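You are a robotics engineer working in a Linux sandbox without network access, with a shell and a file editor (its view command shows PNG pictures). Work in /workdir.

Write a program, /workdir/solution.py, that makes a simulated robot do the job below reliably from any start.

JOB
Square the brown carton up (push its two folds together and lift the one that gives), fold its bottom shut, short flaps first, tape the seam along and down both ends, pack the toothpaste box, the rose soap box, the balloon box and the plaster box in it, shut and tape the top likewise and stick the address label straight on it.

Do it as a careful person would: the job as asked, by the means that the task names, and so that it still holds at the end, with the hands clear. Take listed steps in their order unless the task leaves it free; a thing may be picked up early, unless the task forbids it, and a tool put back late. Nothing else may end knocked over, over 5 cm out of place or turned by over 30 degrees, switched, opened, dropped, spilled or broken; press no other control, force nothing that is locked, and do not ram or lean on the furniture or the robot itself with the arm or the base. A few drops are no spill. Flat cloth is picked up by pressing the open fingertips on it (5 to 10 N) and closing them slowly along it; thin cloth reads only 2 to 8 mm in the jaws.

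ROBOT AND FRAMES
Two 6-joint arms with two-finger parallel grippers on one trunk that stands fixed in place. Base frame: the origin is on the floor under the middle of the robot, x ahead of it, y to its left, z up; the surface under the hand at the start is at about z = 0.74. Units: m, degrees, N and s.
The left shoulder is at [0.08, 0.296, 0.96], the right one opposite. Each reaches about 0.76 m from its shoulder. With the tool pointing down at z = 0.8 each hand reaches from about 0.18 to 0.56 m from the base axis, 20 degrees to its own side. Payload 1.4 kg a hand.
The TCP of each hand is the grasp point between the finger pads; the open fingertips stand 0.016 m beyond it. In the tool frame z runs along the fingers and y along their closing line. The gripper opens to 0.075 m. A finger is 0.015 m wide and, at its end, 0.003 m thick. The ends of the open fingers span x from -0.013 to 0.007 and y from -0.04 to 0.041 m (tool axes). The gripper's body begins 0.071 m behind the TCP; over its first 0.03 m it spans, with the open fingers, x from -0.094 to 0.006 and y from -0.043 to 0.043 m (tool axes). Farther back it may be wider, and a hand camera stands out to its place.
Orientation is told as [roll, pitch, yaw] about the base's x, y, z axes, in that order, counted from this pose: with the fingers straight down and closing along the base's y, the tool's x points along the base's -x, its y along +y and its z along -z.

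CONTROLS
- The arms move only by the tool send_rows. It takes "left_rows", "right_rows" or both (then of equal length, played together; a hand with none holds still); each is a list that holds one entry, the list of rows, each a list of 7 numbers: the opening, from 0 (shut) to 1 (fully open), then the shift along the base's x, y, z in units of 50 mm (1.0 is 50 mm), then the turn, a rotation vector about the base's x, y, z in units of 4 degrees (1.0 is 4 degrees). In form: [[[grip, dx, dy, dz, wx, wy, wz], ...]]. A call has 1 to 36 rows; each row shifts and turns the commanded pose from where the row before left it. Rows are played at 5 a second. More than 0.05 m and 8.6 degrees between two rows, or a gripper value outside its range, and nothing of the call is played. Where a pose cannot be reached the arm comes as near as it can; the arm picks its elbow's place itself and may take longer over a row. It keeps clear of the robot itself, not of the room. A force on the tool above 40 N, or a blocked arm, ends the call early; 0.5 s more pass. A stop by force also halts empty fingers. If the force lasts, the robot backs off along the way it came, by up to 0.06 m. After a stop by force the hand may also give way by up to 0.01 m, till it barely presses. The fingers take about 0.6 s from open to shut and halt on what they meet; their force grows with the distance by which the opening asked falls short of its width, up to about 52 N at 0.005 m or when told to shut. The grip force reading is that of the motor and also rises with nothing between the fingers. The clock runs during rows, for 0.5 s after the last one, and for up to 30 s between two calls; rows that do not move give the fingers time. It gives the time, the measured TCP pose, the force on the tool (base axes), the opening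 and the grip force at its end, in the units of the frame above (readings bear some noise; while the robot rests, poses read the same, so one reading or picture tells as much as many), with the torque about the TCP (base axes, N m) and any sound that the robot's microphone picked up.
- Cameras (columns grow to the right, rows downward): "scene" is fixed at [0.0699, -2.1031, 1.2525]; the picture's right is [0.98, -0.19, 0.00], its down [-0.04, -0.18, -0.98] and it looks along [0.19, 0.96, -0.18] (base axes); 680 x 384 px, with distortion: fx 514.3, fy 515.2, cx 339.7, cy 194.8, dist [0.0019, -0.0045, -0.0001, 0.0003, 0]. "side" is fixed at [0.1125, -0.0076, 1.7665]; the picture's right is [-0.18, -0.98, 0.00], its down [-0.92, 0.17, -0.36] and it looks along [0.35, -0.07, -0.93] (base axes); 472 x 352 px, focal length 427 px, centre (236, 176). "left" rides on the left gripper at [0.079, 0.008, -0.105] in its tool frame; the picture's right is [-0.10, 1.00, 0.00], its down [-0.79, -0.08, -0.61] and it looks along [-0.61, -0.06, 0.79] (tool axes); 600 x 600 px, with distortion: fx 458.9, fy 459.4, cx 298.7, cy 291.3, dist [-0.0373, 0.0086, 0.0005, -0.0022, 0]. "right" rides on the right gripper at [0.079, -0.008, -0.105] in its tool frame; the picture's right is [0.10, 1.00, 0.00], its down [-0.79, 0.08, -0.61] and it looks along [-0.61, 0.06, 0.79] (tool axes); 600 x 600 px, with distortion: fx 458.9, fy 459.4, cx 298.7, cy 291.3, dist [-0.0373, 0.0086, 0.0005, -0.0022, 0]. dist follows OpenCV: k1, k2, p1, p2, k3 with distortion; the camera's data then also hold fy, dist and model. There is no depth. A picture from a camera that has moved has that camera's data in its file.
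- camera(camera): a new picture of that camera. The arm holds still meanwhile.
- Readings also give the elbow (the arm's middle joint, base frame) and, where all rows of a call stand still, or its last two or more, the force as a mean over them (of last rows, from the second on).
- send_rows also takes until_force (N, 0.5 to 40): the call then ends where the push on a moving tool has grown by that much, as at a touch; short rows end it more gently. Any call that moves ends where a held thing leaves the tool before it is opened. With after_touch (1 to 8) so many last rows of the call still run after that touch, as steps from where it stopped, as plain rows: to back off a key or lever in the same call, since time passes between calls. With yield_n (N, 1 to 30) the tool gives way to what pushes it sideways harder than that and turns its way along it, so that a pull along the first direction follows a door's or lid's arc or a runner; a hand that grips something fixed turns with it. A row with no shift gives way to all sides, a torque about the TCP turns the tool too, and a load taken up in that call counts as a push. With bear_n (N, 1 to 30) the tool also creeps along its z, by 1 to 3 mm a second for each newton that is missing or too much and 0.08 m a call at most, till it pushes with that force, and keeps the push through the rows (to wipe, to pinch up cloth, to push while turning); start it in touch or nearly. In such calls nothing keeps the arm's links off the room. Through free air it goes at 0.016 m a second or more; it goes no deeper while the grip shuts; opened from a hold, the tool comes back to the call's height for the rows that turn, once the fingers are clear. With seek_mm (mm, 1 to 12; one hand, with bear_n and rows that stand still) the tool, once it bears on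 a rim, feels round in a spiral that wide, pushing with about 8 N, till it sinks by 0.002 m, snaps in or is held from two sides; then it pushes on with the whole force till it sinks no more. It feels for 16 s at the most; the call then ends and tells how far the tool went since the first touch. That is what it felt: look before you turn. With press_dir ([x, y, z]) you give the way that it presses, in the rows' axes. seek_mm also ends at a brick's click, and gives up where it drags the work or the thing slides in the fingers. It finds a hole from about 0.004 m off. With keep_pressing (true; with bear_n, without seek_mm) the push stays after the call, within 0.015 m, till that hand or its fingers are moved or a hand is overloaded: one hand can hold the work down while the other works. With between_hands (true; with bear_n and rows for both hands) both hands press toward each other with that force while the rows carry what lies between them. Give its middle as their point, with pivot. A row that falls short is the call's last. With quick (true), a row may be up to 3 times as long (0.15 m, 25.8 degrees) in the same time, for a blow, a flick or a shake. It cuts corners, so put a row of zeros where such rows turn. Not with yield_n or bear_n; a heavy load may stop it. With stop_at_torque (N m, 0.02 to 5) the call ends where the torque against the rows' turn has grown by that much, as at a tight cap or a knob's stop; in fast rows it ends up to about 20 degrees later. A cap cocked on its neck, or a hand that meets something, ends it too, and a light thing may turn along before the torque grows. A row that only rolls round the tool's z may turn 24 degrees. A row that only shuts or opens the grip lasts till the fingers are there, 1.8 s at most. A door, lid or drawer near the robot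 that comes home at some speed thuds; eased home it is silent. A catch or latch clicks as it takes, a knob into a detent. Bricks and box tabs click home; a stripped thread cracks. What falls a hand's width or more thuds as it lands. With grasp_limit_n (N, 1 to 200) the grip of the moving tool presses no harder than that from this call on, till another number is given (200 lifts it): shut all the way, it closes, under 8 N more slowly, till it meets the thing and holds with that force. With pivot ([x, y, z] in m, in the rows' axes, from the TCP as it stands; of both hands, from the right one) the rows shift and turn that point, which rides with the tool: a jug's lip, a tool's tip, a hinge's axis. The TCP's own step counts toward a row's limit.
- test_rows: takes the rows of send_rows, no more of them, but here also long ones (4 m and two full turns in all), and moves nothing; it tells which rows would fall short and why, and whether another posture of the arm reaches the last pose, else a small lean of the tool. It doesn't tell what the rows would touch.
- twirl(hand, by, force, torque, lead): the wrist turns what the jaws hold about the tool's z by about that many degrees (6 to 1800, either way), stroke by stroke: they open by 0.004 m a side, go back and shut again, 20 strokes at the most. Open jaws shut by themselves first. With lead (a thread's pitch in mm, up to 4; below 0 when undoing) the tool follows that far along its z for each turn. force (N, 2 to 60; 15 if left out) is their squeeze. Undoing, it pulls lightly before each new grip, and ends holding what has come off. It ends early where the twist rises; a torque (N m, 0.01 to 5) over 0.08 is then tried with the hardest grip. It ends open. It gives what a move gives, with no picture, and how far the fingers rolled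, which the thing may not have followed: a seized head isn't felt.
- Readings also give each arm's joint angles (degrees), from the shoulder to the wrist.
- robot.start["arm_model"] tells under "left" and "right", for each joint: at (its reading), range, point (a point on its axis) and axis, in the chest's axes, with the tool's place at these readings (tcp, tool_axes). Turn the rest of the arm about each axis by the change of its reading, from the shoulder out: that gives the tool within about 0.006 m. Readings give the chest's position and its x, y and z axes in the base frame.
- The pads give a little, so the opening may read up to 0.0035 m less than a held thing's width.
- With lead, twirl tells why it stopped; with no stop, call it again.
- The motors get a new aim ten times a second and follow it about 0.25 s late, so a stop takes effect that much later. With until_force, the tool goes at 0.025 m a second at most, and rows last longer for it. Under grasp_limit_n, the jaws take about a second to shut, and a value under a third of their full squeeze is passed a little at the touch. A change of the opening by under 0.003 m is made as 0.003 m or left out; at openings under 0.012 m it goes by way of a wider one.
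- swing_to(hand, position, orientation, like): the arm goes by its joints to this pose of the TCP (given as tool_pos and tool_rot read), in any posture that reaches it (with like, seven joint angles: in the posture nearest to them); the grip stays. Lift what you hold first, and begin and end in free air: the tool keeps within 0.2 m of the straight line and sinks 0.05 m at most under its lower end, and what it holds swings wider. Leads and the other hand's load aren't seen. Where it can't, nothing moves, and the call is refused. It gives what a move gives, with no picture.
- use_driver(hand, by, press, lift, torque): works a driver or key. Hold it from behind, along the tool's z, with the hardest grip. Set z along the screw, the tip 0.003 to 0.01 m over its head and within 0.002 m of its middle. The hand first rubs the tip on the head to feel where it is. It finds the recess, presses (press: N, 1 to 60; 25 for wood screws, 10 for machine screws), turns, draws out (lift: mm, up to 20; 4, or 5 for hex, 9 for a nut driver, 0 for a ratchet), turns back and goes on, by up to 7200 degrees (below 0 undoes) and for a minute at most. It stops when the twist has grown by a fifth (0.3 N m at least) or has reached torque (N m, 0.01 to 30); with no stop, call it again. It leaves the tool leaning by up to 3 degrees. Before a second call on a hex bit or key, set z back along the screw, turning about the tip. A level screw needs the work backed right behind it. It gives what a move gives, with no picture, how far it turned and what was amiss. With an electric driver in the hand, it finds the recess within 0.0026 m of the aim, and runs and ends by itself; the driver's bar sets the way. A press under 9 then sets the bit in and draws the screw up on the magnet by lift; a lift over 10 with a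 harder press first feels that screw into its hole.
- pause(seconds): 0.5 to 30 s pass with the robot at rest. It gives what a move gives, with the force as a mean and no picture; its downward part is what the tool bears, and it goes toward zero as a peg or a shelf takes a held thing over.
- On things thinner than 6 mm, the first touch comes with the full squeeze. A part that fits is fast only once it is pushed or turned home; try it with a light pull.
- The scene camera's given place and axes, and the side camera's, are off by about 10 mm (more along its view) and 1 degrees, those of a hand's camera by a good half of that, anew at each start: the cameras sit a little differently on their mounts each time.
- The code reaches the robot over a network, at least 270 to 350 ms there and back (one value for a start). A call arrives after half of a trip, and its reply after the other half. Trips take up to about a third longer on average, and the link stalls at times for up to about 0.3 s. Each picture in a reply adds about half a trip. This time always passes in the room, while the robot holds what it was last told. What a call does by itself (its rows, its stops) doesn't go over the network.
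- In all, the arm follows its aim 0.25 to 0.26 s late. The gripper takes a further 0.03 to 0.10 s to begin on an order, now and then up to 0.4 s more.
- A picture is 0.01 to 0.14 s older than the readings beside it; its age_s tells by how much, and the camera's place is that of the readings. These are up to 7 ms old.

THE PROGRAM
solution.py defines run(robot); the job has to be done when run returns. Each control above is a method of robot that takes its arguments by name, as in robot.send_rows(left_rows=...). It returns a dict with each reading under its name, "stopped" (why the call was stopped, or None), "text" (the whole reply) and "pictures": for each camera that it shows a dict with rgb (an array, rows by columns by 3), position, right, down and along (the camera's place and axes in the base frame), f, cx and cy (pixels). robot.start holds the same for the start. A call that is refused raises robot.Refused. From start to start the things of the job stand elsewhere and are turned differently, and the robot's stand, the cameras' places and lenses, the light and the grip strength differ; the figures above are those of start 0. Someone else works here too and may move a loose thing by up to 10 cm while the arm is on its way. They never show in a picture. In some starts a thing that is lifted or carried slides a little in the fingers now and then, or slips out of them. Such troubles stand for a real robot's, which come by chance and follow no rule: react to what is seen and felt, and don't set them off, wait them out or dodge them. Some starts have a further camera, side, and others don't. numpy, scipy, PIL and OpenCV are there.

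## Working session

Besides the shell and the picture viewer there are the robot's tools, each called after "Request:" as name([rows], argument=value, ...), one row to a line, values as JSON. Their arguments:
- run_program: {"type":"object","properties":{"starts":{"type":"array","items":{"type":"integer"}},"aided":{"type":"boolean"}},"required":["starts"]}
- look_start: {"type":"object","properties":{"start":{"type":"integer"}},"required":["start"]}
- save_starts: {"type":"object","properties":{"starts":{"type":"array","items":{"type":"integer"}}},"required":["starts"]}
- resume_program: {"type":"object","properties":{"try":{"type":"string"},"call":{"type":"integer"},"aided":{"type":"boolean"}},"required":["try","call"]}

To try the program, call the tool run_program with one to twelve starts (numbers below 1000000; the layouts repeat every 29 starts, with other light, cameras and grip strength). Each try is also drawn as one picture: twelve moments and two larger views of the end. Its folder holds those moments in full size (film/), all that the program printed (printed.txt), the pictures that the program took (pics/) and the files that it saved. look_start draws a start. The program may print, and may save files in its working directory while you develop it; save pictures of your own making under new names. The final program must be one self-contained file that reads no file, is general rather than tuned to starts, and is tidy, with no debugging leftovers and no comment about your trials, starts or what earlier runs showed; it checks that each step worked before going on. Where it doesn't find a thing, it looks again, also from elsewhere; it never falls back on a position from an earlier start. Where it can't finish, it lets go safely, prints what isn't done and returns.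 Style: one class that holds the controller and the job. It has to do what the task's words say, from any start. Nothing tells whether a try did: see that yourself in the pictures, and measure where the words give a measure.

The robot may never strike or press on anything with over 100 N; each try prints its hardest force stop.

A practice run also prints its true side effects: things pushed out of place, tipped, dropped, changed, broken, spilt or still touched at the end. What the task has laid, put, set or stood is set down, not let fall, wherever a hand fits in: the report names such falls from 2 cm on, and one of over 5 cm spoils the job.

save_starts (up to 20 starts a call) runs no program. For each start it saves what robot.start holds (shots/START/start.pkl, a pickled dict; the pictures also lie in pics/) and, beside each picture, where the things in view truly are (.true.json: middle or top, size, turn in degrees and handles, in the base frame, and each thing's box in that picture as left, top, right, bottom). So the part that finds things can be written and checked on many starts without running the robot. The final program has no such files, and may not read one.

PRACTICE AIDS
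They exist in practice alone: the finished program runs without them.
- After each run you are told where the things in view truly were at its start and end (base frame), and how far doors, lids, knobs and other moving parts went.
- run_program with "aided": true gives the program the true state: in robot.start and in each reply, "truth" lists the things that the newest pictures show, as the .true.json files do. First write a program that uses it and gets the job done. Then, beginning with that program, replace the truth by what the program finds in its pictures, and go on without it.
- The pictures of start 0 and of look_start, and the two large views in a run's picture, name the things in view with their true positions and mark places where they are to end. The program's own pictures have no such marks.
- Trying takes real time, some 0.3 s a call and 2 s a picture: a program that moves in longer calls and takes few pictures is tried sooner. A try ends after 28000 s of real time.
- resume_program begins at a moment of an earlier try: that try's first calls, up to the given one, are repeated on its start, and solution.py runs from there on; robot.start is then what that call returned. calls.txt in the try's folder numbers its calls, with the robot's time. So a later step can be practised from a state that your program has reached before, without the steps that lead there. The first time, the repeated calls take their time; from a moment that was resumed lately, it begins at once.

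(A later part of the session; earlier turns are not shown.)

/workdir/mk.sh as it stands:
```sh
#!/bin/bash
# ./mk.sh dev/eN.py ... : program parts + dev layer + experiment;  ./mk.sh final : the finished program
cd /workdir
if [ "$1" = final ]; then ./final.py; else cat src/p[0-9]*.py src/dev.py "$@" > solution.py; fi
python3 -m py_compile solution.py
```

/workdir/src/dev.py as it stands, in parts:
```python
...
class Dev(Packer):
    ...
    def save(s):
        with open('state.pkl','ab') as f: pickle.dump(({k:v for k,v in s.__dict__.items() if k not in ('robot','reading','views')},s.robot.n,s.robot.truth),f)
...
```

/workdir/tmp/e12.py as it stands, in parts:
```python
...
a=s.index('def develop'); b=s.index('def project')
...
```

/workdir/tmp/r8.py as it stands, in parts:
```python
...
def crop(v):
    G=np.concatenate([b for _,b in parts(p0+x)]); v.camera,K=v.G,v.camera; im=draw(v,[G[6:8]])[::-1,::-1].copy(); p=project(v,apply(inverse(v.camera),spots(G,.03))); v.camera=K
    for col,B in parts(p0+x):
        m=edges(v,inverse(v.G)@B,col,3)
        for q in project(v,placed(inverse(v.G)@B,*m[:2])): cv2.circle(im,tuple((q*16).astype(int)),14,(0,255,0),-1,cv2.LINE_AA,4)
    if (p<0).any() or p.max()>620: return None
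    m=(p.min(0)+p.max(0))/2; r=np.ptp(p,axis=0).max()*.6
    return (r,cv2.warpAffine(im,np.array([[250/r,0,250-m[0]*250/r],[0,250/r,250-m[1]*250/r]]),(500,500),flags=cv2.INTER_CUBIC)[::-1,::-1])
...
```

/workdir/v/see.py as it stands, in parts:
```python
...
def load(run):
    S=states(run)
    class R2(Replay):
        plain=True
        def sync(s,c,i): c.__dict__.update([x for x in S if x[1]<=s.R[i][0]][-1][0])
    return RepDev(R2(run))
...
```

View /workdir/tmp/m.png

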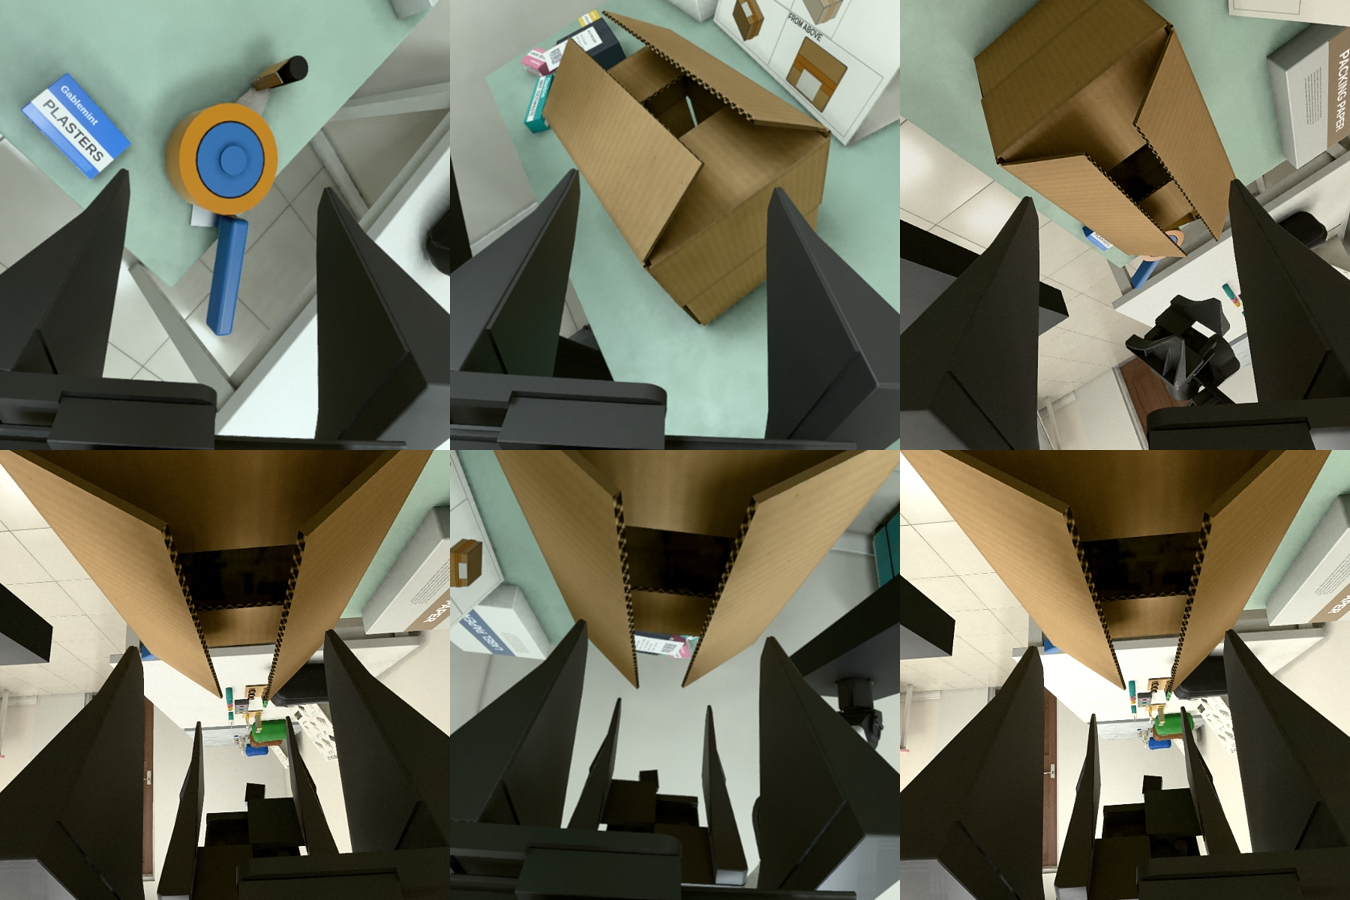

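```bash
cd /workdir && cat src/p4.py | sed -n '/def drag/,/^    def [a-z_]*(/p' | head -60; grep -n "def drag\|def see_carton" src/*.py; sed -n '/def drag/,/def square/p' src/p5.py | head -70; sed -n '/def see_carton/,/^$/p' src/p*.py; cat src/p8.py | sed -n '/def recover/,$p'
```

```text
src/dev.py:78:    def see_carton(s):
src/p5.py:4:    def see_carton(self):
src/p5.py:7:    def drag(self, goal, grips, press, opening):
    def drag(self, goal, grips, press, opening):
        """Slides the carton to a place with both hands pressing on it; grips(h) are a hand's possible poses on it."""
        start, blocks = self.places['carton'], self.obstacles('carton')
        way = [blend(start, goal, k) for k in (0, 0.5, 1)]
        hands = {h: max(grips(h), key=lambda H: min(0.012, self.ease(h, [T @ H for T in way], blocks, opening))) for h in HANDS}
        at = lambda h, T, push=press: self.pushing(h, np.eye(4), T @ hands[h], -push * Z)
        self.bring(**{h: (raised(at(h, start, 0), 0.08), opening) for h in HANDS})
        self.confirm('carton', *HANDS)
        self.move(**{h: raised(at(h, start, 0), 0.03) for h in HANDS}, speed=0.015)
        for h in HANDS if self.carton.lying else ():
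            self.feel(h, raised(at(h, start, 0), -0.01), 4)
            hands[h] = raised(hands[h], self.tool(h)[2, 3] - (start @ hands[h])[2, 3])
        self.move(**{h: at(h, start) for h in HANDS}, speed=0.008)
        ends, leads = {h: apply(goal @ inverse(start), self.fingertip(h)) for h in HANDS}, {h: np.zeros(3) for h in HANDS}
        for _ in range(6):
            self.move(**{h: pose(leads[h]) @ at(h, goal) for h in HANDS}, speed=0.01, spin=3)
            lags = {h: (ends[h] - self.fingertip(h)) * (1, 1, 0) for h in HANDS}
            leads = {h: np.clip(leads[h] + lags[h], -0.03, 0.03) for h in HANDS}
            self.note('drag', lags)
            if max(map(length, lags.values())) < 0.003:
                break
        self.move(**{h: [at(h, goal), at(h, goal, 0), raised(at(h, goal, 0), 0.08)] for h in HANDS}, speed=0.012)
        self.places['carton'] = goal

    def slide_flat(self):
        """Slides the flat carton to its place by the flaps that point to the robot."""
        def grips(h):
            return [pose((-0.075, HANDS[h] * y, 0.008)) @ turn(Z, yaw) @ turn(X, -HANDS[h] * roll) @ turn(Y, -pitch) @ DOWN @ pose(-TIP * Z)
                    for y, yaw, roll, pitch in grid((0.12, 0.08), (0, -25, 25), (0, 15, -15), (0, 15, 30))]
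        for _ in range(4):
            if close_to(self.see_carton(), self.squaring, 0.018, 5):
                return
            self.drag(self.squaring, grips, 6, 0)
        raise RuntimeError('the flat carton does not slide')

    @staticmethod
    def at_fold(h, angle, slid=0.0, lift=0.0):
        """A shut hand at its fold when the short walls have risen by an angle; the frame is under the lower long wall."""
        if h == 'left':
            y, z, roll = 0.123 - (lift - 0.003) * cos(angle) / sin(angle) * (lift > 0), lift, -np.interp(angle, (72, 85, 108), (20, 32, 48))
        else:
            lean, depth = np.interp(angle, (0, 85, 108), (12, 18, 42)), np.interp(angle, (0, 45, 108, 150), (0.008, 0.015, 0.015, 0.004))
            y = -0.123 - 0.17 * cos(angle) - 0.0035 * sin(angle) - depth * sin(lean)
            z, roll = 0.002 + 0.17 * sin(angle) - depth * cos(lean), 14 - lean
        return pose((-0.01, y - slid, z)) @ turn(X, roll) @ turn(Y, -15) @ DOWN @ pose(-TIP * Z)

    @staticmethod
    def slide_for(O):
        """How far the carton is to slide to the right while it opens, to come within easy reach of the right hand."""
        return max(0.01, O[1, 3] + 0.145)

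    def squaring_hands(self, T):
        O = T @ pose(0.085 * Y)
        return {'left': [pose(0.012 * Y) @ O @ self.at_fold('left', 2), O @ self.at_fold('left', 108, self.slide_for(O), 0.03)],
                'right': [pose(-0.012 * Y) @ O @ self.at_fold('right', 2), O @ self.at_fold('right', 141, self.slide_for(O))]}

    def open_tube(self, strength):
        """Pushes the folds together, lifts the right one and holds it far past square for a while, since the card springs back."""
        O, begin = self.places['carton'] @ pose(0.085 * sin(self.carton.shear) * Y), max(2.0, 90 - self.carton.shear)
        slide, floor = self.slide_for(O), {'left': 0.0, 'right': 0.002}

        def at(h, angle, push=0.0, down=0.0, slid=0.0, lift=0.0, off=0.0):
            T = pose((0, HANDS[h] * off, floor[h])) @ self.at_fold(h, angle, slid * slide, lift)
            return self.pushing(h, O, T, (0, -HANDS[h] * push, -down))

        def rise(*angles):
            pushes = np.interp(angles, (11, 16, 22, 30, 45, 72), (strength, 0.8 * strength, 14, 10, 6, 3))
            self.move([at('left', begin, push, 3 + push / 5) for push in pushes],
                      [at('right', a, push, 0.4 * push * sin(a)) for a, push in zip(angles, pushes)], speed=0.008, spin=3)
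        self.bring(**{h: (raised(at(h, begin, off=0.015), 0.06), 0) for h in HANDS})
    def see_carton(self):
        return self.find('carton', 'right', 'left', least=2)

    def recover(self):
        """Backs both hands off, sets down what they still hold and looks for what has fallen."""
        self.wait(1)
        for h, held in self.held.items():
            if held and not self.holds(h):
                T = self.tool(h) @ held.pose
                self.places[held.name], self.held[h] = on_table(*T[:2, 3], bearing(T[:, 0])), None
                self.fallen.add(held.name)
        for h in HANDS:
            if not self.held[h] and self.width(h) > 0.001:
                self.set_jaws(h, min(1.0, self.width(h) / JAW + 0.2))
            self.succeeds(f'back the {h} hand off', lambda: self.back_off(h))
        self.retire(*(h for h in HANDS if not self.held[h]))
        for h, held in self.held.items():
            if held and held.origin is not None:
                self.put(h, held.origin)
                self.retire(h)
        for name in list(self.fallen):
            self.succeeds(f'find the {name}', lambda: self.find(name, *HANDS))

    def succeeds(self, what, action):
        try:
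            action()
        except (RuntimeError, self.robot.Refused) as trouble:
            print(f'Trying to {what}: {trouble}.')
            return False
        return True

    def attempt(self, what, action):
        """Whether an action succeeds in a few tries."""
        for _ in range(4):
            if self.succeeds(what, action):
                return True
            for _ in range(3):
                if self.succeeds('get the hands clear', self.recover):
                    break
        return False

    def steps(self):
        return [('find the things', self.survey), ('make room', self.make_room),
                ('square the carton up', self.square_up), ('stand it on end', self.stand_up),
                ('fold the bottom shut', self.fold_flaps), ('tape the bottom', self.tape_seam),
                ('turn the carton over', self.turn_over),
                *((f'pack the {name}', lambda name=name: self.pack(name)) for name in BOXES),
                ('fold the top shut', self.fold_flaps), ('tape the top', self.tape_seam),
                ('peel the label off', self.peel_label), ('lay it on the carton', self.lay_label), ('press it down', self.press_label),
                ('put the tape gun back', lambda: self.carry_gun(self.gun_home)), ('take the hands away', lambda: self.retire(*HANDS))]

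    def work(self):
        steps = self.steps()
        while steps and self.attempt(*steps[0]):
            steps.pop(0)
        print('Not done: ' + ', '.join(what for what, _ in steps) + '.' if steps else 'The job is done.')
```

```bash
cd /workdir && cat > tmp/fin.py <<'E'
import sys,glob
from PIL import Image, ImageDraw
run=sys.argv[1]; ks=sys.argv[2:]
W=Image.new('RGB',(1560,390*((len(ks)+2)//3)))
for i,k in enumerate(ks):
    f=sorted(glob.glob(f'runs/{run}_start{k}/film/*.png'))[-1]
    m=Image.open(f).convert('RGB')
    w,h=m.size
    m=m.crop((int(w*.2),int(h*.15),int(w*.85),h)).resize((520,390),Image.LANCZOS)
    ImageDraw.Draw(m).text((5,5),k,fill=(255,0,0))
    W.paste(m,((i%3)*520,(i//3)*390))
W.save('tmp/m.png')
E
python3 tmp/fin.py 101 1019 1020 1021 1023 1024 1025 1026 1027 1028; grep -c . runs/101_start10*/calls.txt; grep -h -v "send_rows$\|camera$\|pause$" runs/101_start10*/calls.txt | head -20
```

```text
runs/101_start1019/calls.txt:654
runs/101_start1020/calls.txt:553
runs/101_start1021/calls.txt:587
runs/101_start1022/calls.txt:238
runs/101_start1023/calls.txt:571
runs/101_start1024/calls.txt:563
runs/101_start1025/calls.txt:629
runs/101_start1026/calls.txt:555
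runs/101_start1027/calls.txt:569
runs/101_start1028/calls.txt:589
```

View /workdir/tmp/m.png

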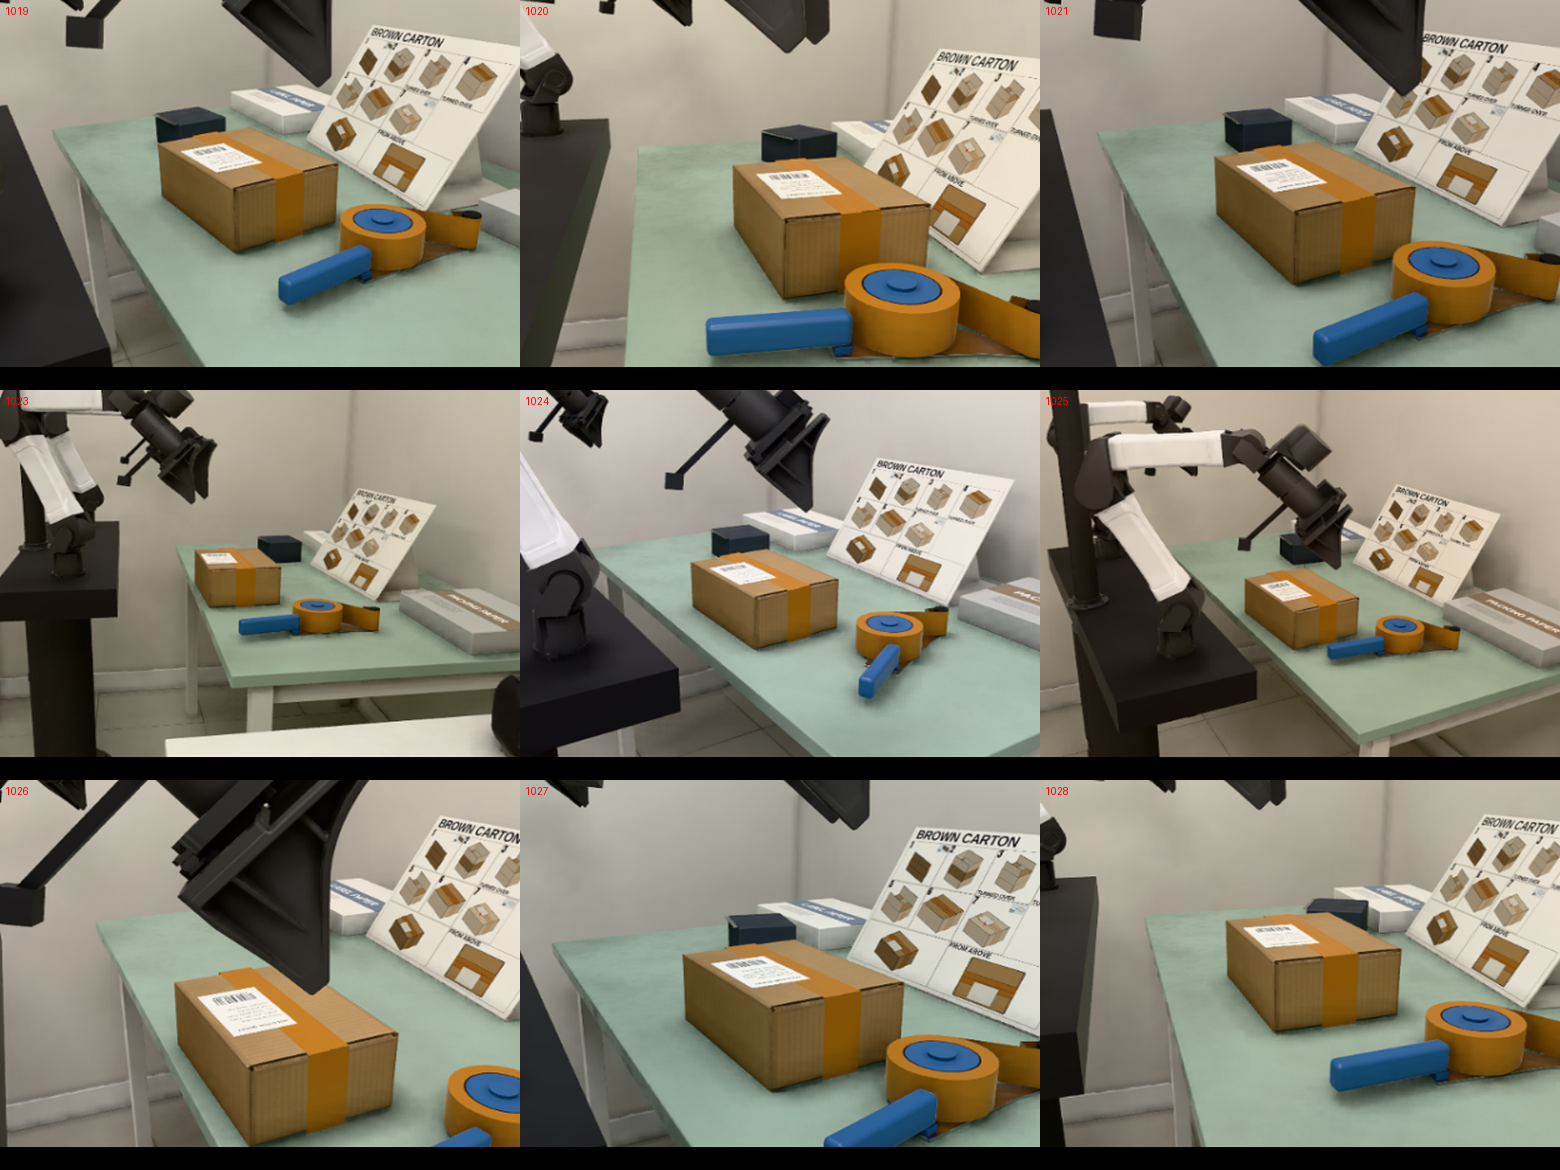

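```bash
cd /workdir && cat src/dev.py | head -120; cat dev/f2.py dev/f3.py; sed -n 120,260p src/p2.py
```

```text
import re, pickle, time, traceback, sys
RESUME=''
np.set_printoptions(suppress=True,linewidth=170,precision=1)
def mm(v): return np.round(np.array(v)*1000).astype(int)
TN={'carton':'brown carton right wall','label':'address label','tape gun':'blue tape gun'}
class Tap:
    Refused=None
    def __init__(s,robot): s.r=robot; s.start=robot.start; s.Refused=robot.Refused; s.n=0; s.truth={}; s.fresh=[]; s.note(robot.start,'start',{})
    def note(s,rep,name,kw):
        if rep.get('truth') is not None and rep.get('pictures'):
            for t in rep['truth']: s.truth[t['name']]=t
            s.fresh=[t['name'] for t in rep['truth']]
        r=dict(rep); r['pictures']={k:{a:b for a,b in p.items() if a!='rgb'} for k,p in (rep.get('pictures') or {}).items()}
        with open('replies.pkl','ab') as f: pickle.dump((s.n,name,kw,r),f)
    def __getattr__(s,name):
        def call(**kw):
            rep=getattr(s.r,name)(**kw); s.n+=1; s.note(rep,name,kw)
            if name=='send_rows':
                if rep['stopped'] and 'as much as was asked' not in rep['stopped']: print(f"   STOP #{s.n}",rep['stopped'][:120])
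                for l in rep['text'].split('\n'):
                    if l and not re.match(r"(heard|stops so|clock|left_|right_|chest|left joints|right joints|stopped)",l): print(f"   >> #{s.n}",l[:160])
            return rep
        return call
class Dev(Packer):
    verbose=False
    def __init__(s,robot):
        super().__init__(robot if 'plain' in vars(type(robot)) else Tap(robot)); s.stage=0
        if RESUME and robot.start['clock']>1:
            st,n,truth=pickle.loads(bytes.fromhex(RESUME)); s.__dict__.update(st); s.robot.n=n; s.robot.truth=truth
    def save(s):
        with open('state.pkl','ab') as f: pickle.dump(({k:v for k,v in s.__dict__.items() if k not in ('robot','reading','views')},s.robot.n,s.robot.truth),f)
    def play(s,paths,**kw):
        for h,P in paths.items():
            m,T=min(((s.margin(h,T),T) for T,_ in P),key=lambda a:a[0])
            if m<-4: print(f"   !! #{s.robot.n} reach {h} {m:.0f}",mm(T[:3,3]),np.round(s.joints(h,T)).astype(int))
        ok=super().play(paths,**kw); s.save(); return ok
    def true_place(s,name):
        T=s.robot.truth
        if name=='carton':
            for pair,k in ((('left wall','right wall'),90),(('front top flap','back top flap'),0),(('front bottom flap','back bottom flap'),0)):
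                P=[T['brown carton '+w] for w in pair if 'brown carton '+w in s.robot.fresh]
                if len(P)==2 and (k or abs(P[0]['now']-P[1]['now'])<2):
                    a,b=[np.array(t['centre']) for t in P]; return on_table(*((a+b)/2)[:2],wrap(bearing(a-b)-k,180))
            return None
        t=T.get(TN.get(name,name))
        if t and t['name'] in s.robot.fresh: return on_table(*t['centre'][:2],t['yaw']+90*(name=='label'))
    def err(s,name,T=None):
        T=s.places[name] if T is None else T; P=s.true_place(name)
        return '?' if P is None else f"{mm(T[:2,3]-P[:2,3])}{wrap(bearing(T[:,0])-bearing(P[:,0]),180):.1f}"
    def gun_true(s):
        if 'blue tape gun' not in s.robot.fresh: return None
        P=s.tool('right')@s.held['right'].pose; t=s.robot.truth['blue tape gun']; v=np.array(t['handles'][0])-t['centre']
        def res(w):
            R=Rotation.from_rotvec(w).as_matrix()@P[:3,:3]; x=R[:,0]
            return np.r_[(R@[-.0934,-.0175,0]-v)/.0006,(np.degrees(np.arccos(R[2,2]))-t.get('tilt',0))/.3,wrap(bearing(x)-t['yaw'])/(.3/max(np.hypot(*x[:2]),.02)),w*3]
        w=least_squares(res,np.zeros(3)).x; return pose(t['centre'],Rotation.from_rotvec(w).as_matrix()@P[:3,:3])@pose(-.029*Z)
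    def true_roller(s):
        if not s.robot.truth: return ''
        s.peek(); G=s.gun_true(); P=s.true_place('carton'); P=s.lastP=getattr(s,'lastP',None) if P is None else P
        if G is None or P is None: return '?'
        return f"{mm(apply(inverse(s.carton_frame(P)),apply(G,ROLLER))-TOP*Z)} C{s.err('carton')}"
    def note(s,name,*a):
        if not s.verbose: return
        n=f'#{s.robot.n}'
        if name=='calibration': print('  cal',a[1],[s.offsets[h] for h in HANDS])
        elif name=='roll': print('  ',n,'roll',mm(a[0][:2]),'miss',mm(a[1]),np.round(s.force('right')).astype(int),*re.findall('heard: (.*)',s.reading['text']),'true',s.true_roller())
        elif name=='gauge': print('  ',n,'gauge',mm(a[0][:3]),a[0][3:],'n',a[2],'ev %.2f'%a[3])
        elif name=='confirm': print('  ',n,'confirm',a[0],'%.2f'%a[1],a[2],mm(a[3][0][:2]),'%.1f'%a[3][1][2])
        elif name=='resync': print('  ',n,'resync',a[0],mm(a[1][0]),a[1][1])
        elif name=='drag': print('  ',n,'drag',*[mm(v[:2]) for v in a[0].values()])
        elif name=='cross': print('  ',n,'cross',a[0][0],np.array(a[0][1])*(1000,1,1,1),mm(a[1]))
        elif name=='tape': print('  ',n,'tape',a[0],np.round(a[1]*100).astype(int))
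        elif name=='stuck': print('  ',n,'label',mm(a[0][:2]),a[0][2],a[1])
        elif name=='at': print('  ',n,a[0],s.at('left'),s.at('right'),(s.peek(),s.brief(*a[1:]))[1] if s.robot.truth and a[1:] else '')
        elif s.stage: print('  ',n,name,mm(a[0][:2,3]),'%.0f'%bearing(a[0][:,0]),'err',s.err(name,a[0]),'sd %.1f %.1f n %d ev %.2f'%(a[1][:2].max()*1000,a[1][2],a[2],a[3])) if name not in BOXES else 0
    def see_carton(s):
        T=super().see_carton()
        if s.verbose: print('     form %.0f'%s.carton.shear,np.round(s.carton.upper).astype(int),s.brief('flap','right wall') if s.robot.truth else '')
        return T
    def recover(s):
        e=sys.last_trouble
        if e: print('    ','<'.join(f'{f.name}:{f.lineno}' for f in traceback.extract_tb(e.__traceback__)[:0:-1][:5]),f'#{s.robot.n}')
        s.peek('side','scene'); super().recover()
    def drive(s,last=99,tries=True):
        out=sys.stdout; sys.stdout=open('log.txt','w',buffering=1); s.verbose=True; steps=s.steps(); end='done'
        def guarded(act):
            try: act()
            except Exception as e:
                sys.last_trouble=e
                if not tries: raise ValueError(str(e))
                raise
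        try:
            while s.stage<min(len(steps),last+1):
                what,act=steps[s.stage]; s.save(); print(f"== {s.stage} {what} #{s.robot.n} t{s.reading['clock']:.0f}")
                if not s.attempt(what,lambda: guarded(act)): end='gave up: '+what; break
                if s.stage==0: print('  ',mm(list(vars(s.table).values())),*[n[:4] for n in s.places])
                s.stage+=1
            s.save()
        except Exception: end=f'crash in {what} #{s.robot.n}'; traceback.print_exc(file=sys.stdout); s.peek('side','scene')
        print(end); sys.stdout=out; print(end)
    def brief(s,*keys):
        o=[]
        for n in sorted(s.robot.fresh):
            t=s.robot.truth[n]
            if any(k in n for k in keys):
                m=''.join(w[0] for w in n.split()[2:]) if 'carton' in n else n.split()[-2]
                o.append(f"{m}:{t['now']:.0f}" if 'now' in t else f"{m or 'C'}:{mm(t.get('centre',t.get('top')))}y{t.get('yaw'):.0f}t{t.get('tilt')}")
        return ' '.join(o)
    def peek(s,*cs):
        for c in cs or ('side',):
            if c in s.robot.start['pictures'] or s.robot.start['clock']>1: s.robot.camera(camera=c)
    def at(s,h): return f"{h[0]} tip{mm(s.fingertip(h))} F{np.round(s.force(h)).astype(int)} w{s.width(h)*1000:.0f}"
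def run(robot): Dev(robot).drive(tries=False)
def probe(c,configs,forces=(11,15,20,26)):
    c.peek(); bias=pose(c.places['carton'][:3,3]-c.true_place('carton')[:3,3]); floor=dict.fromkeys(HANDS,0.)
    def at(h,a,push=0,down=0,off=0,z=0):
        T=pose((dx,HANDS[h]*off,floor[h]+z))@c.at_fold(h,a); p=apply(T,TIP*Z)
        T=turn(X,-(rl-20) if h=='left' else rr-2,p)@T
        return c.pushing(h,O,T,(0,-HANDS[h]*push,-down))
    first=True
    for rl,rr,dl,dr,dx in configs:
        res=[]
        for F in forces:
            P=c.true_place('carton')
            if P is not None: O=bias@P@pose(.085*Y)
            c.move(**{h:at(h,2,off=.012,z=.008) for h in HANDS})
            if first:
                for h in HANDS: c.feel(h,at(h,2,off=.012,z=-.012),5); floor[h]=c.fingertip(h)[2]-TABLE
                first=False; print(floor)
            c.move([at('left',2,0,dl,.008),at('left',2,6,dl),at('left',2,F,dl)],[at('right',2,0,dr,.008),at('right',2,6,dr),at('right',2,F,dr)],speed=.008,spin=3)
            a=c.at('left')+c.at('right')
            c.move(right=[at('right',6,F),at('right',11,F,.4*F*sin(11))],speed=.008,spin=3); c.peek(); rw=c.robot.truth['brown carton right wall']['now']
            print('  ',F,a,'|',c.at('left'),c.at('right'),rw); res.append(f'{F}:{rw:.0f}')
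            c.move([at('left',2,5,dl)]*2+[at('left',2,off=.012,z=.003)],[at('right',6,5),at('right',2,4),at('right',2,off=.012,z=.003)],speed=.01); c.peek()
            if rw>5: break
        print('CFG',rl,rr,dl,dr,dx,*res)
def run(robot):
    c=Dev(robot); out=sys.stdout; sys.stdout=open('log.txt','w',buffering=1)
    try: probe(c,[(20,2,4,0,0),(28,2,4,0,0),(20,9,4,0,0),(28,9,4,0,0),(20,-6,4,0,0),(28,-6,4,0,0),(14,2,4,0,0),(28,20,4,2,0),(6,28,4,3,0)])
    except Exception: traceback.print_exc(file=sys.stdout)
                          balls_at(np.linspace(shoulder, elbow, 6)[1:-1], 0.042), moved(T, CAMERA_BALLS)])

    def bulk(self, h, q=None, opening=None):
        """The balls of an arm and of what it holds, by default as it stands."""
        q = self.joints(h, self.tool(h)) if q is None else q
        balls, held = self.body(h, q, opening), self.held[h]
        return np.vstack([balls, moved(self.chain(h, q)[0] @ held.pose, held.balls)]) if held else balls

    @staticmethod
    def elbow_room(h, balls):
        """How much nearer a hand may come to its own upper arm and shoulder."""
        arm = np.vstack([balls[33:37], balls_at([SHOULDERS[h], SHOULDERS[h] - 0.05 * Z], 0.05)])
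        return gap(np.vstack([balls[:23], balls[37:]]), arm) - 0.018

    # ---------------------------------------------------------------- motion

    @staticmethod
    def other(h):
        return 'left' if h == 'right' else 'right'

    def fingertip(self, h):
        return apply(self.tool(h), TIP * Z)

    def force(self, h):
        return np.array(self.reading[h + '_force'])

    def width(self, h):
        return self.reading[h + '_gripper_width']

    def rebase(self, h):
        """Takes the place where a free hand has come to rest for its aim."""
        self.aim[h] = self.tool(h)
        self.sent[h] = self.command(h, self.aim[h])

    def play(self, paths, **options):
        """Sends lists of (aim, opening), one list a hand. Returns False where they end at a touch that was asked for."""
        sent, rows = {h: self.sent[h] for h in paths}, []
        for goals in zip(*paths.values()):
            ends = {h: self.command(h, T) for h, (T, _) in zip(paths, goals)}
            steps = {h: step(sent[h], ends[h]) for h in paths}
            n = int(max(max(length(shift) / 0.049, length(spin) / 8.5) for shift, spin in steps.values())) + 1
            rows += n * [{h: [float(v) for v in (opening, *(steps[h][0] / n / 0.05), *(steps[h][1] / n / 4))]
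                          for h, (_, opening) in zip(paths, goals)}]
            sent = ends
        for first in range(0, len(rows), 36):
            self.reading = self.robot.send_rows(**{h + '_rows': [[row[h] for row in rows[first:first + 36]]] for h in paths},
                                                **options)
            stopped = self.reading['stopped']
            if stopped or 'out of reach' in self.reading['text']:
                for h in HANDS if stopped else paths:
                    self.aim[h], self.sent[h] = self.tool(h), self.nominal(h, self.motors(h))[0]
                    self.jolted.add(h)
                self.opening.update({h: rows[first][h][0] for h in paths})
                if stopped and 'as much as was asked' in stopped:
                    return False
                raise RuntimeError(stopped or 'an arm cannot get there')
        for h, path in paths.items():
            (self.aim[h], self.opening[h]), self.sent[h] = path[-1], sent[h]
        return True

    def move(self, left=None, right=None, speed=0.03, spin=7, **options):
        """Moves along straight lines, by at most `speed` and `spin` a row.

        A hand's goal is a pose, a (pose, opening), or a list of such, which the hands pass together.
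        """
        goals = {h: g if isinstance(g, list) else [g] for h, g in zip(HANDS, (left, right)) if g is not None}
        paths = {h: [(self.aim[h], self.opening[h])] for h in goals}
        for i in range(max(map(len, goals.values()))):
            leg = {}
            for h, way in goals.items():
                goal, (start, opening) = way[min(i, len(way) - 1)], paths[h][-1]
                leg[h] = (start, *goal) if isinstance(goal, tuple) else (start, goal, opening)
            n = int(max(length(d) / limit for A, B, _ in leg.values() for d, limit in zip(step(A, B), (speed, spin))) + 0.999) or 1
            for h, (A, B, opening) in leg.items():
                paths[h] += [(blend(A, B, k / n), opening) for k in range(1, n + 1)]
        return self.play({h: path[1:] for h, path in paths.items()}, **options)

    def go(self, h, goal, **options):
        return self.move(**{h: goal}, **options)

    def wait(self, seconds):
        self.reading = self.robot.pause(seconds=seconds)

    def set_jaws(self, h, opening, **options):
        self.play({h: [(self.aim[h], opening)] * 2}, **options)

    def grip(self, h, width, force):
        """Shuts the jaws. Returns whether there is something of about this width between them."""
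        self.set_jaws(h, 0, grasp_limit_n=force)
        return max(0.45 * width, 0.85 * width - 0.003) < self.width(h) < max(1.05 * width + 0.004, 0.015)

    def feel(self, h, T, force):
        """Moves toward T till more than the joints' friction stops the hand. Returns how far from T that is."""
        for limit in range(force, force + 6):
            before = self.fingertip(h)
            if self.go(h, T, speed=0.004, until_force=limit) or limit > 6 and length(self.fingertip(h) - before) < 0.002:
                break
        return length(step(self.tool(h), T)[0])

    def roominess(self, h, blocks, opening=None):
        """A function of an arm's joint angles: its distances from the blocks, the other arm, the table, itself and the trunk."""
        others = self.bulk(self.other(h))

        def room(q):
            balls = self.bulk(h, q, opening)
            return np.array([clearance(balls, blocks), gap(balls, others) - 0.015, (balls[:, 2] - balls[:, 3]).min() - TABLE,
                             2 * self.elbow_room(h, balls), balls[21, 0] - 0.11])
        return room

    def peril(self, h, q):
        """How likely what a hand holds at joint angles q is to end off the table or out of reach, should it slip."""
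        middle = apply(self.chain(h, q)[0] @ self.held[h].pose, (0.02, 0, 0.02))
        inside = min(self.support(middle[None]), 0.7 - length((middle - SHOULDERS[h])[:2]))
        return 0.5 - 0.5 * np.tanh(inside / (0.03 + 0.3 * (middle[2] - TABLE)))

    def route(self, h, start, goal, room, slack):
        """Joint angles that lead from start to goal through free air, or None.

        Near its ends the way may be tighter. A load is kept low and over the table.
        """
        ends, (low, high) = [(q, room(q) - slack) for q in (start, goal)], self.limits(h)
        span = lambda a, b: length((a - b) * (1, 1, 0.8, 0.5, 0.5, 0.25))
        free = lambda q: (room(q) >= np.min([had + 0.001 * span(q, end) for end, had in ends], 0, initial=0.025)).all()
        clear = lambda a, b: all(map(free, self.random.permutation(np.linspace(a, b, int(span(a, b) / 2) + 3)[1:-1])))
        near = lambda q, spread: np.clip(q + self.random.normal(0, spread, 6), low + 4, high - 4)
        toll = lambda a, b: 1 + 2 * sum(self.peril(h, q) for q in np.linspace(a, b, 9)[1::2] if self.held[h])
        cost = lambda way: sum(5 + span(a, b) * toll(a, b) for a, b in zip(way, way[1:]))
        trees, found = ([[start]], [[goal]]), [[start, goal]] * clear(start, goal)
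        for attempt in range(0 if found else 900):
            if free(q := near(start + (goal - start) * self.random.uniform(-0.1, 1.1), 8 + attempt / 12)):
                ways = [next((way + [q] for way in sorted(tree, key=lambda way: span(way[-1], q))[:3] if clear(way[-1], q)), None)
                        for tree in trees]
                if all(ways):
                    found.append(ways[0] + ways[1][-2::-1])
                for tree, way in zip(trees, ways):
                    tree += [way] if way else []
            if found and attempt + 20 * len(found) > 70:
                break
        way = min(found, key=cost, default=None)
        for spread in np.linspace(14, 3, 150) if way and self.held[h] else ():
            i, j = np.sort(self.random.choice(len(way), 2, replace=False))
```

```bash
cd /workdir && echo 'def run(robot): Dev(robot).drive(last=5,tries=False)' > dev/f11.py && ./mk.sh dev/f11.py && cat > tmp/lw.py <<'E'
# pictures just before the stage changes: find the left-hand pictures followed by a right-hand picture and then label work
import sys,glob,json,numpy as np
from PIL import Image, ImageDraw
run=sys.argv[1]; ks=sys.argv[2:]
cells=[]
for k in ks:
    sel=[]
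    for f in sorted(glob.glob(f'runs/{run}_start{k}/pics/*_left.json')):
        j=json.load(open(f)); p=np.array(j['position']); a=np.array(j['along'])
        sel.append((f,p,a))
    n=len(sel)
    good=[f for f,p,a in sel if a[1]<-0.4 and -0.9<a[2]<-0.45 and p[1]>0.05]
    print(k,[g.split('/')[-1][:3] for g in good])
E
python3 tmp/lw.py 101 1019 1020 1025; ls runs/101_start1020/pics/*.png | sed 's/.*\///;s/.png//' | tr '\n' ' ' | sed 's/_left/L/g;s/_right/R/g'; cat runs/101_start1020/pics/$(ls runs/101_start1020/pics | grep json | tail -1) | head -c 600
```

```text
1019 ['016', '123', '156', '160', '174', '188', '221', '227', '275', '302', '308', '344', '356', '368', '391', '394', '399', '413', '436', '449', '481', '487', '501', '511', '578', '592', '624', '648', '650']
1020 ['016', '082', '107', '160', '173', '207', '214', '228', '239', '288', '290', '296', '316', '320', '334', '344', '352', '356', '367', '379', '425', '469', '476', '522', '546', '548', '554', '567']
1025 ['016', '103', '137', '142', '205', '211', '225', '260', '317', '349', '363', '366', '371', '418', '441', '492', '505', '538', '566', '576', '598', '623', '625', '644', '646']
000L 000R 000_scene 000_side 003R 006L 008R 011L 013R 016L 018R 021L 024R 027L 030R 033L 036R 038L 044R 058R 061R 077R 079R 082L 085L 086R 105R 107L 111L 112R 139R 141L 143R 146L 149L 157R 160L 163R 171R 173L 177L 178R 205R 207L 209R 211R 214L 217L 218R 225R 228L 231R 239L 262L 284R 286R 288L 290L 292R 294R 296L 300L 301R 313R 316L 318R 320L 324R 332R 334L 337L 342L 344L 352L 354R 356L 359L 364L 367L 375L 377R 379L 382L 388L 391L 398L 400R 402L 406R 411R 413R 419L 421R 423R 425L 429R 436R 438L 441L 442R 467R 469L 472R 474R 476L 479L 480R 487R 489L 492R 500L 522L 541R 543R 546L 548L 550R 552R 554L 557L 558R 565R 567L 569L 572L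 581R 595R 597R 599R 611R {"position": [0.2329, -0.118, 1.0234], "right": [0.6313, 0.7642, 0.1325], "down": [0.4205, -0.4808, 0.7694], "along": [0.6517, -0.4299, -0.6249], "f": 458.9, "cx": 298.7, "cy": 291.3, "fy": 459.4, "dist": [-0.0373, 0.0086, 0.0005, -0.0022, 0], "model": "radial", "age_s": 0.116}
```

Request:
run_program(starts=[1022,1021], aided=true)

```text
start 1022: the program ran to its end; ended at 644 s after 276 calls; force stops 0; side effects: none; picture: runs/102_start1022/film.png
truly, at the start (base frame, m): brown carton middle [0.499, 0.09, 0.742], turned -113.0 degrees; toothpaste box middle [0.356, 0.324, 0.756], turned -120.0 degrees; brown carton inside top [0.458, 0.107, 0.828], turned -113.0 degrees; rose soap box middle [0.399, 0.479, 0.755], turned 108.0 degrees; balloon box middle [0.55, 0.483, 0.758], turned -98.0 degrees; plaster box middle [0.33, -0.27, 0.753], turned -87.0 degrees; address label middle [0.465, 0.331, 0.815], turned -98.0 degrees; brown carton back bottom flap middle [0.345, -0.029, 0.752], turned to 0.0 degrees (shut 90.0, open 0.0); brown carton right bottom flap middle [0.335, -0.063, 0.745], turned to -0.0 degrees (shut 90.0, open 0.0); brown carton back wall middle [0.432, -0.066, 0.752], turned to 178.0 degrees (shut 90.0, open 0.0); brown carton right wall middle [0.418, -0.099, 0.745], turned to 2.0 degrees (shut 90.0, open 0.0); brown carton front bottom flap middle [0.412, 0.127, 0.742], turned to 0.0 degrees (shut 90.0, open 0.0); brown carton left bottom flap middle [0.43, 0.158, 0.749], turned to 0.0 degrees (shut 90.0, open 0.0); brown carton back top flap middle [0.518, -0.103, 0.752], turned to 0.0 degrees (shut 90.0, open 0.0); brown carton right top flap middle [0.5, -0.134, 0.745], turned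 to -0.0 degrees (shut 90.0, open 0.0); brown carton left wall middle [0.512, 0.122, 0.749], turned to 2.0 degrees (shut 90.0, open 0.0)
truly, at the end (base frame, m): brown carton middle [0.389, -0.138, 0.876], turned -87.0 degrees; toothpaste box middle [0.356, 0.324, 0.756], turned -120.0 degrees; brown carton inside top [0.476, -0.134, 0.921], turned -87.0 degrees; rose soap box middle [0.399, 0.479, 0.755], turned 108.0 degrees; balloon box middle [0.55, 0.483, 0.758], turned -98.0 degrees; plaster box middle [0.31, -0.404, 0.753], turned -91.0 degrees; address label middle [0.465, 0.331, 0.815], turned -98.0 degrees; brown carton right bottom flap middle [0.479, -0.213, 0.923], turned to 90.0 degrees (shut 90.0, open 0.0); brown carton right wall middle [0.482, -0.256, 0.876], turned to 90.1 degrees (shut 90.0, open 0.0); brown carton left bottom flap middle [0.472, -0.056, 0.923], turned to 90.0 degrees (shut 90.0, open 0.0); brown carton left wall middle [0.47, -0.012, 0.876], turned to 90.1 degrees (shut 90.0, open 0.0); brown carton front bottom flap middle [0.432, -0.136, 0.927], turned to 90.3 degrees (shut 90.0, open 0.0); brown carton back bottom flap middle [0.519, -0.132, 0.927], turned to 90.2 degrees (shut 90.0, open 0.0); brown carton right top flap middle [0.481, -0.256, 0.787], turned to -0.0 degrees (shut 90.0, open 0.0); brown carton back wall middle [0.563, -0.13, 0.876], turned to 89.9 degrees (shut 90.0, open 0.0); brown carton left top flap middle [0.47, -0.012, 0.787], turned to -0.0 degrees (shut 90.0, open 0.0)
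truly, parts that move: brown carton back bottom flap turns from 90 (shut) to 0 (open) degrees: 0 at the start, -11.6 to 90.3 on the way, 90.2 at the end; brown carton right bottom flap turns from 90 (shut) to 0 (open) degrees: -0 at the start, -0.1 to 131.9 on the way, 90 at the end; brown carton back wall turns from 90 (shut) to 0 (open) degrees: 178 at the start, 45 to 178 on the way, 89.9 at the end; brown carton right wall turns from 90 (shut) to 0 (open) degrees: 2 at the start, 2 to 135 on the way, 90.1 at the end; brown carton front bottom flap turns from 90 (shut) to 0 (open) degrees: 0 at the start, 0 to 90.3 on the way, 90.3 at the end; brown carton left bottom flap turns from 90 (shut) to 0 (open) degrees: 0 at the start, 0 to 129.4 on the way, 90 at the end; brown carton back top flap turns from 90 (shut) to 0 (open) degrees: 0 at the start, -2.5 to 1.9 on the way, 1.9 at the end; brown carton right top flap turns from 90 (shut) to 0 (open) degrees: -0 at the start, -0 to -0 on the way, -0 at the end
done

start 1021: the program ran to its end; ended at 658 s after 278 calls; force stops 0; side effects: none; picture: runs/102_start1021/film.png
truly, at the start (base frame, m): brown carton middle [0.45, 0.145, 0.742], turned -90.0 degrees; toothpaste box middle [0.296, 0.422, 0.756], turned 78.0 degrees; brown carton inside top [0.405, 0.145, 0.828], turned -90.0 degrees; rose soap box middle [0.41, 0.345, 0.755], turned -93.0 degrees; balloon box middle [0.415, 0.499, 0.758], turned -8.0 degrees; plaster box middle [0.335, -0.22, 0.753], turned -93.0 degrees; address label middle [0.535, 0.39, 0.815], turned -90.0 degrees; brown carton back bottom flap middle [0.356, -0.025, 0.752], turned to 0.0 degrees (shut 90.0, open 0.0); brown carton right bottom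 flap middle [0.36, -0.06, 0.745], turned to -0.0 degrees (shut 90.0, open 0.0); brown carton front bottom flap middle [0.356, 0.145, 0.742], turned to 0.0 degrees (shut 90.0, open 0.0); brown carton left bottom flap middle [0.36, 0.18, 0.749], turned to 0.0 degrees (shut 90.0, open 0.0); brown carton back wall middle [0.45, -0.025, 0.752], turned to 178.0 degrees (shut 90.0, open 0.0); brown carton right wall middle [0.45, -0.06, 0.745], turned to 2.0 degrees (shut 90.0, open 0.0); label feeder middle [0.561, 0.39, 0.777], turned -90.0 degrees; brown carton left wall middle [0.45, 0.18, 0.749], turned to 2.0 degrees (shut 90.0, open 0.0); brown carton back top flap middle [0.544, -0.025, 0.752], turned to 0.0 degrees (shut 90.0, open 0.0)
truly, at the end (base frame, m): brown carton middle [0.377, -0.135, 0.876], turned -85.0 degrees; toothpaste box middle [0.296, 0.422, 0.756], turned 78.0 degrees; brown carton inside top [0.464, -0.128, 0.921], turned -85.0 degrees; rose soap box middle [0.41, 0.345, 0.755], turned -93.0 degrees; balloon box middle [0.415, 0.499, 0.758], turned -8.0 degrees; plaster box middle [0.552, -0.404, 0.753], turned 60.0 degrees; address label middle [0.535, 0.39, 0.815], turned -90.0 degrees; brown carton right bottom flap middle [0.47, -0.207, 0.923], turned to 90.0 degrees (shut 90.0, open 0.0); brown carton right wall middle [0.474, -0.25, 0.876], turned to 89.5 degrees (shut 90.0, open 0.0); brown carton left bottom flap middle [0.457, -0.05, 0.923], turned to 90.0 degrees (shut 90.0, open 0.0); brown carton left wall middle [0.454, -0.007, 0.876], turned to 89.5 degrees (shut 90.0, open 0.0); brown carton front bottom flap middle [0.42, -0.131, 0.927], turned to 90.3 degrees (shut 90.0, open 0.0); brown carton back bottom flap middle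 [0.508, -0.125, 0.927], turned to 90.1 degrees (shut 90.0, open 0.0); brown carton right top flap middle [0.474, -0.25, 0.787], turned to 0.0 degrees (shut 90.0, open 0.0); brown carton left top flap middle [0.454, -0.007, 0.787], turned to 0.0 degrees (shut 90.0, open 0.0); brown carton back wall middle [0.551, -0.122, 0.876], turned to 90.5 degrees (shut 90.0, open 0.0)
truly, parts that move: brown carton back bottom flap turns from 90 (shut) to 0 (open) degrees: 0 at the start, -6.2 to 90.3 on the way, 90.1 at the end; brown carton right bottom flap turns from 90 (shut) to 0 (open) degrees: -0 at the start, -0.1 to 131.6 on the way, 90 at the end; brown carton front bottom flap turns from 90 (shut) to 0 (open) degrees: 0 at the start, -0.3 to 90.3 on the way, 90.3 at the end; brown carton left bottom flap turns from 90 (shut) to 0 (open) degrees: 0 at the start, 0 to 130.9 on the way, 90 at the end; brown carton back wall turns from 90 (shut) to 0 (open) degrees: 178 at the start, 45 to 178 on the way, 90.5 at the end; brown carton right wall turns from 90 (shut) to 0 (open) degrees: 2 at the start, 2 to 135 on the way, 89.5 at the end; brown carton left wall turns from 90 (shut) to 0 (open) degrees: 2 at the start, 2 to 135 on the way, 89.5 at the end; brown carton back top flap turns from 90 (shut) to 0 (open) degrees: 0 at the start, -4.6 to 2.2 on the way, 2.2 at the end
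done
```

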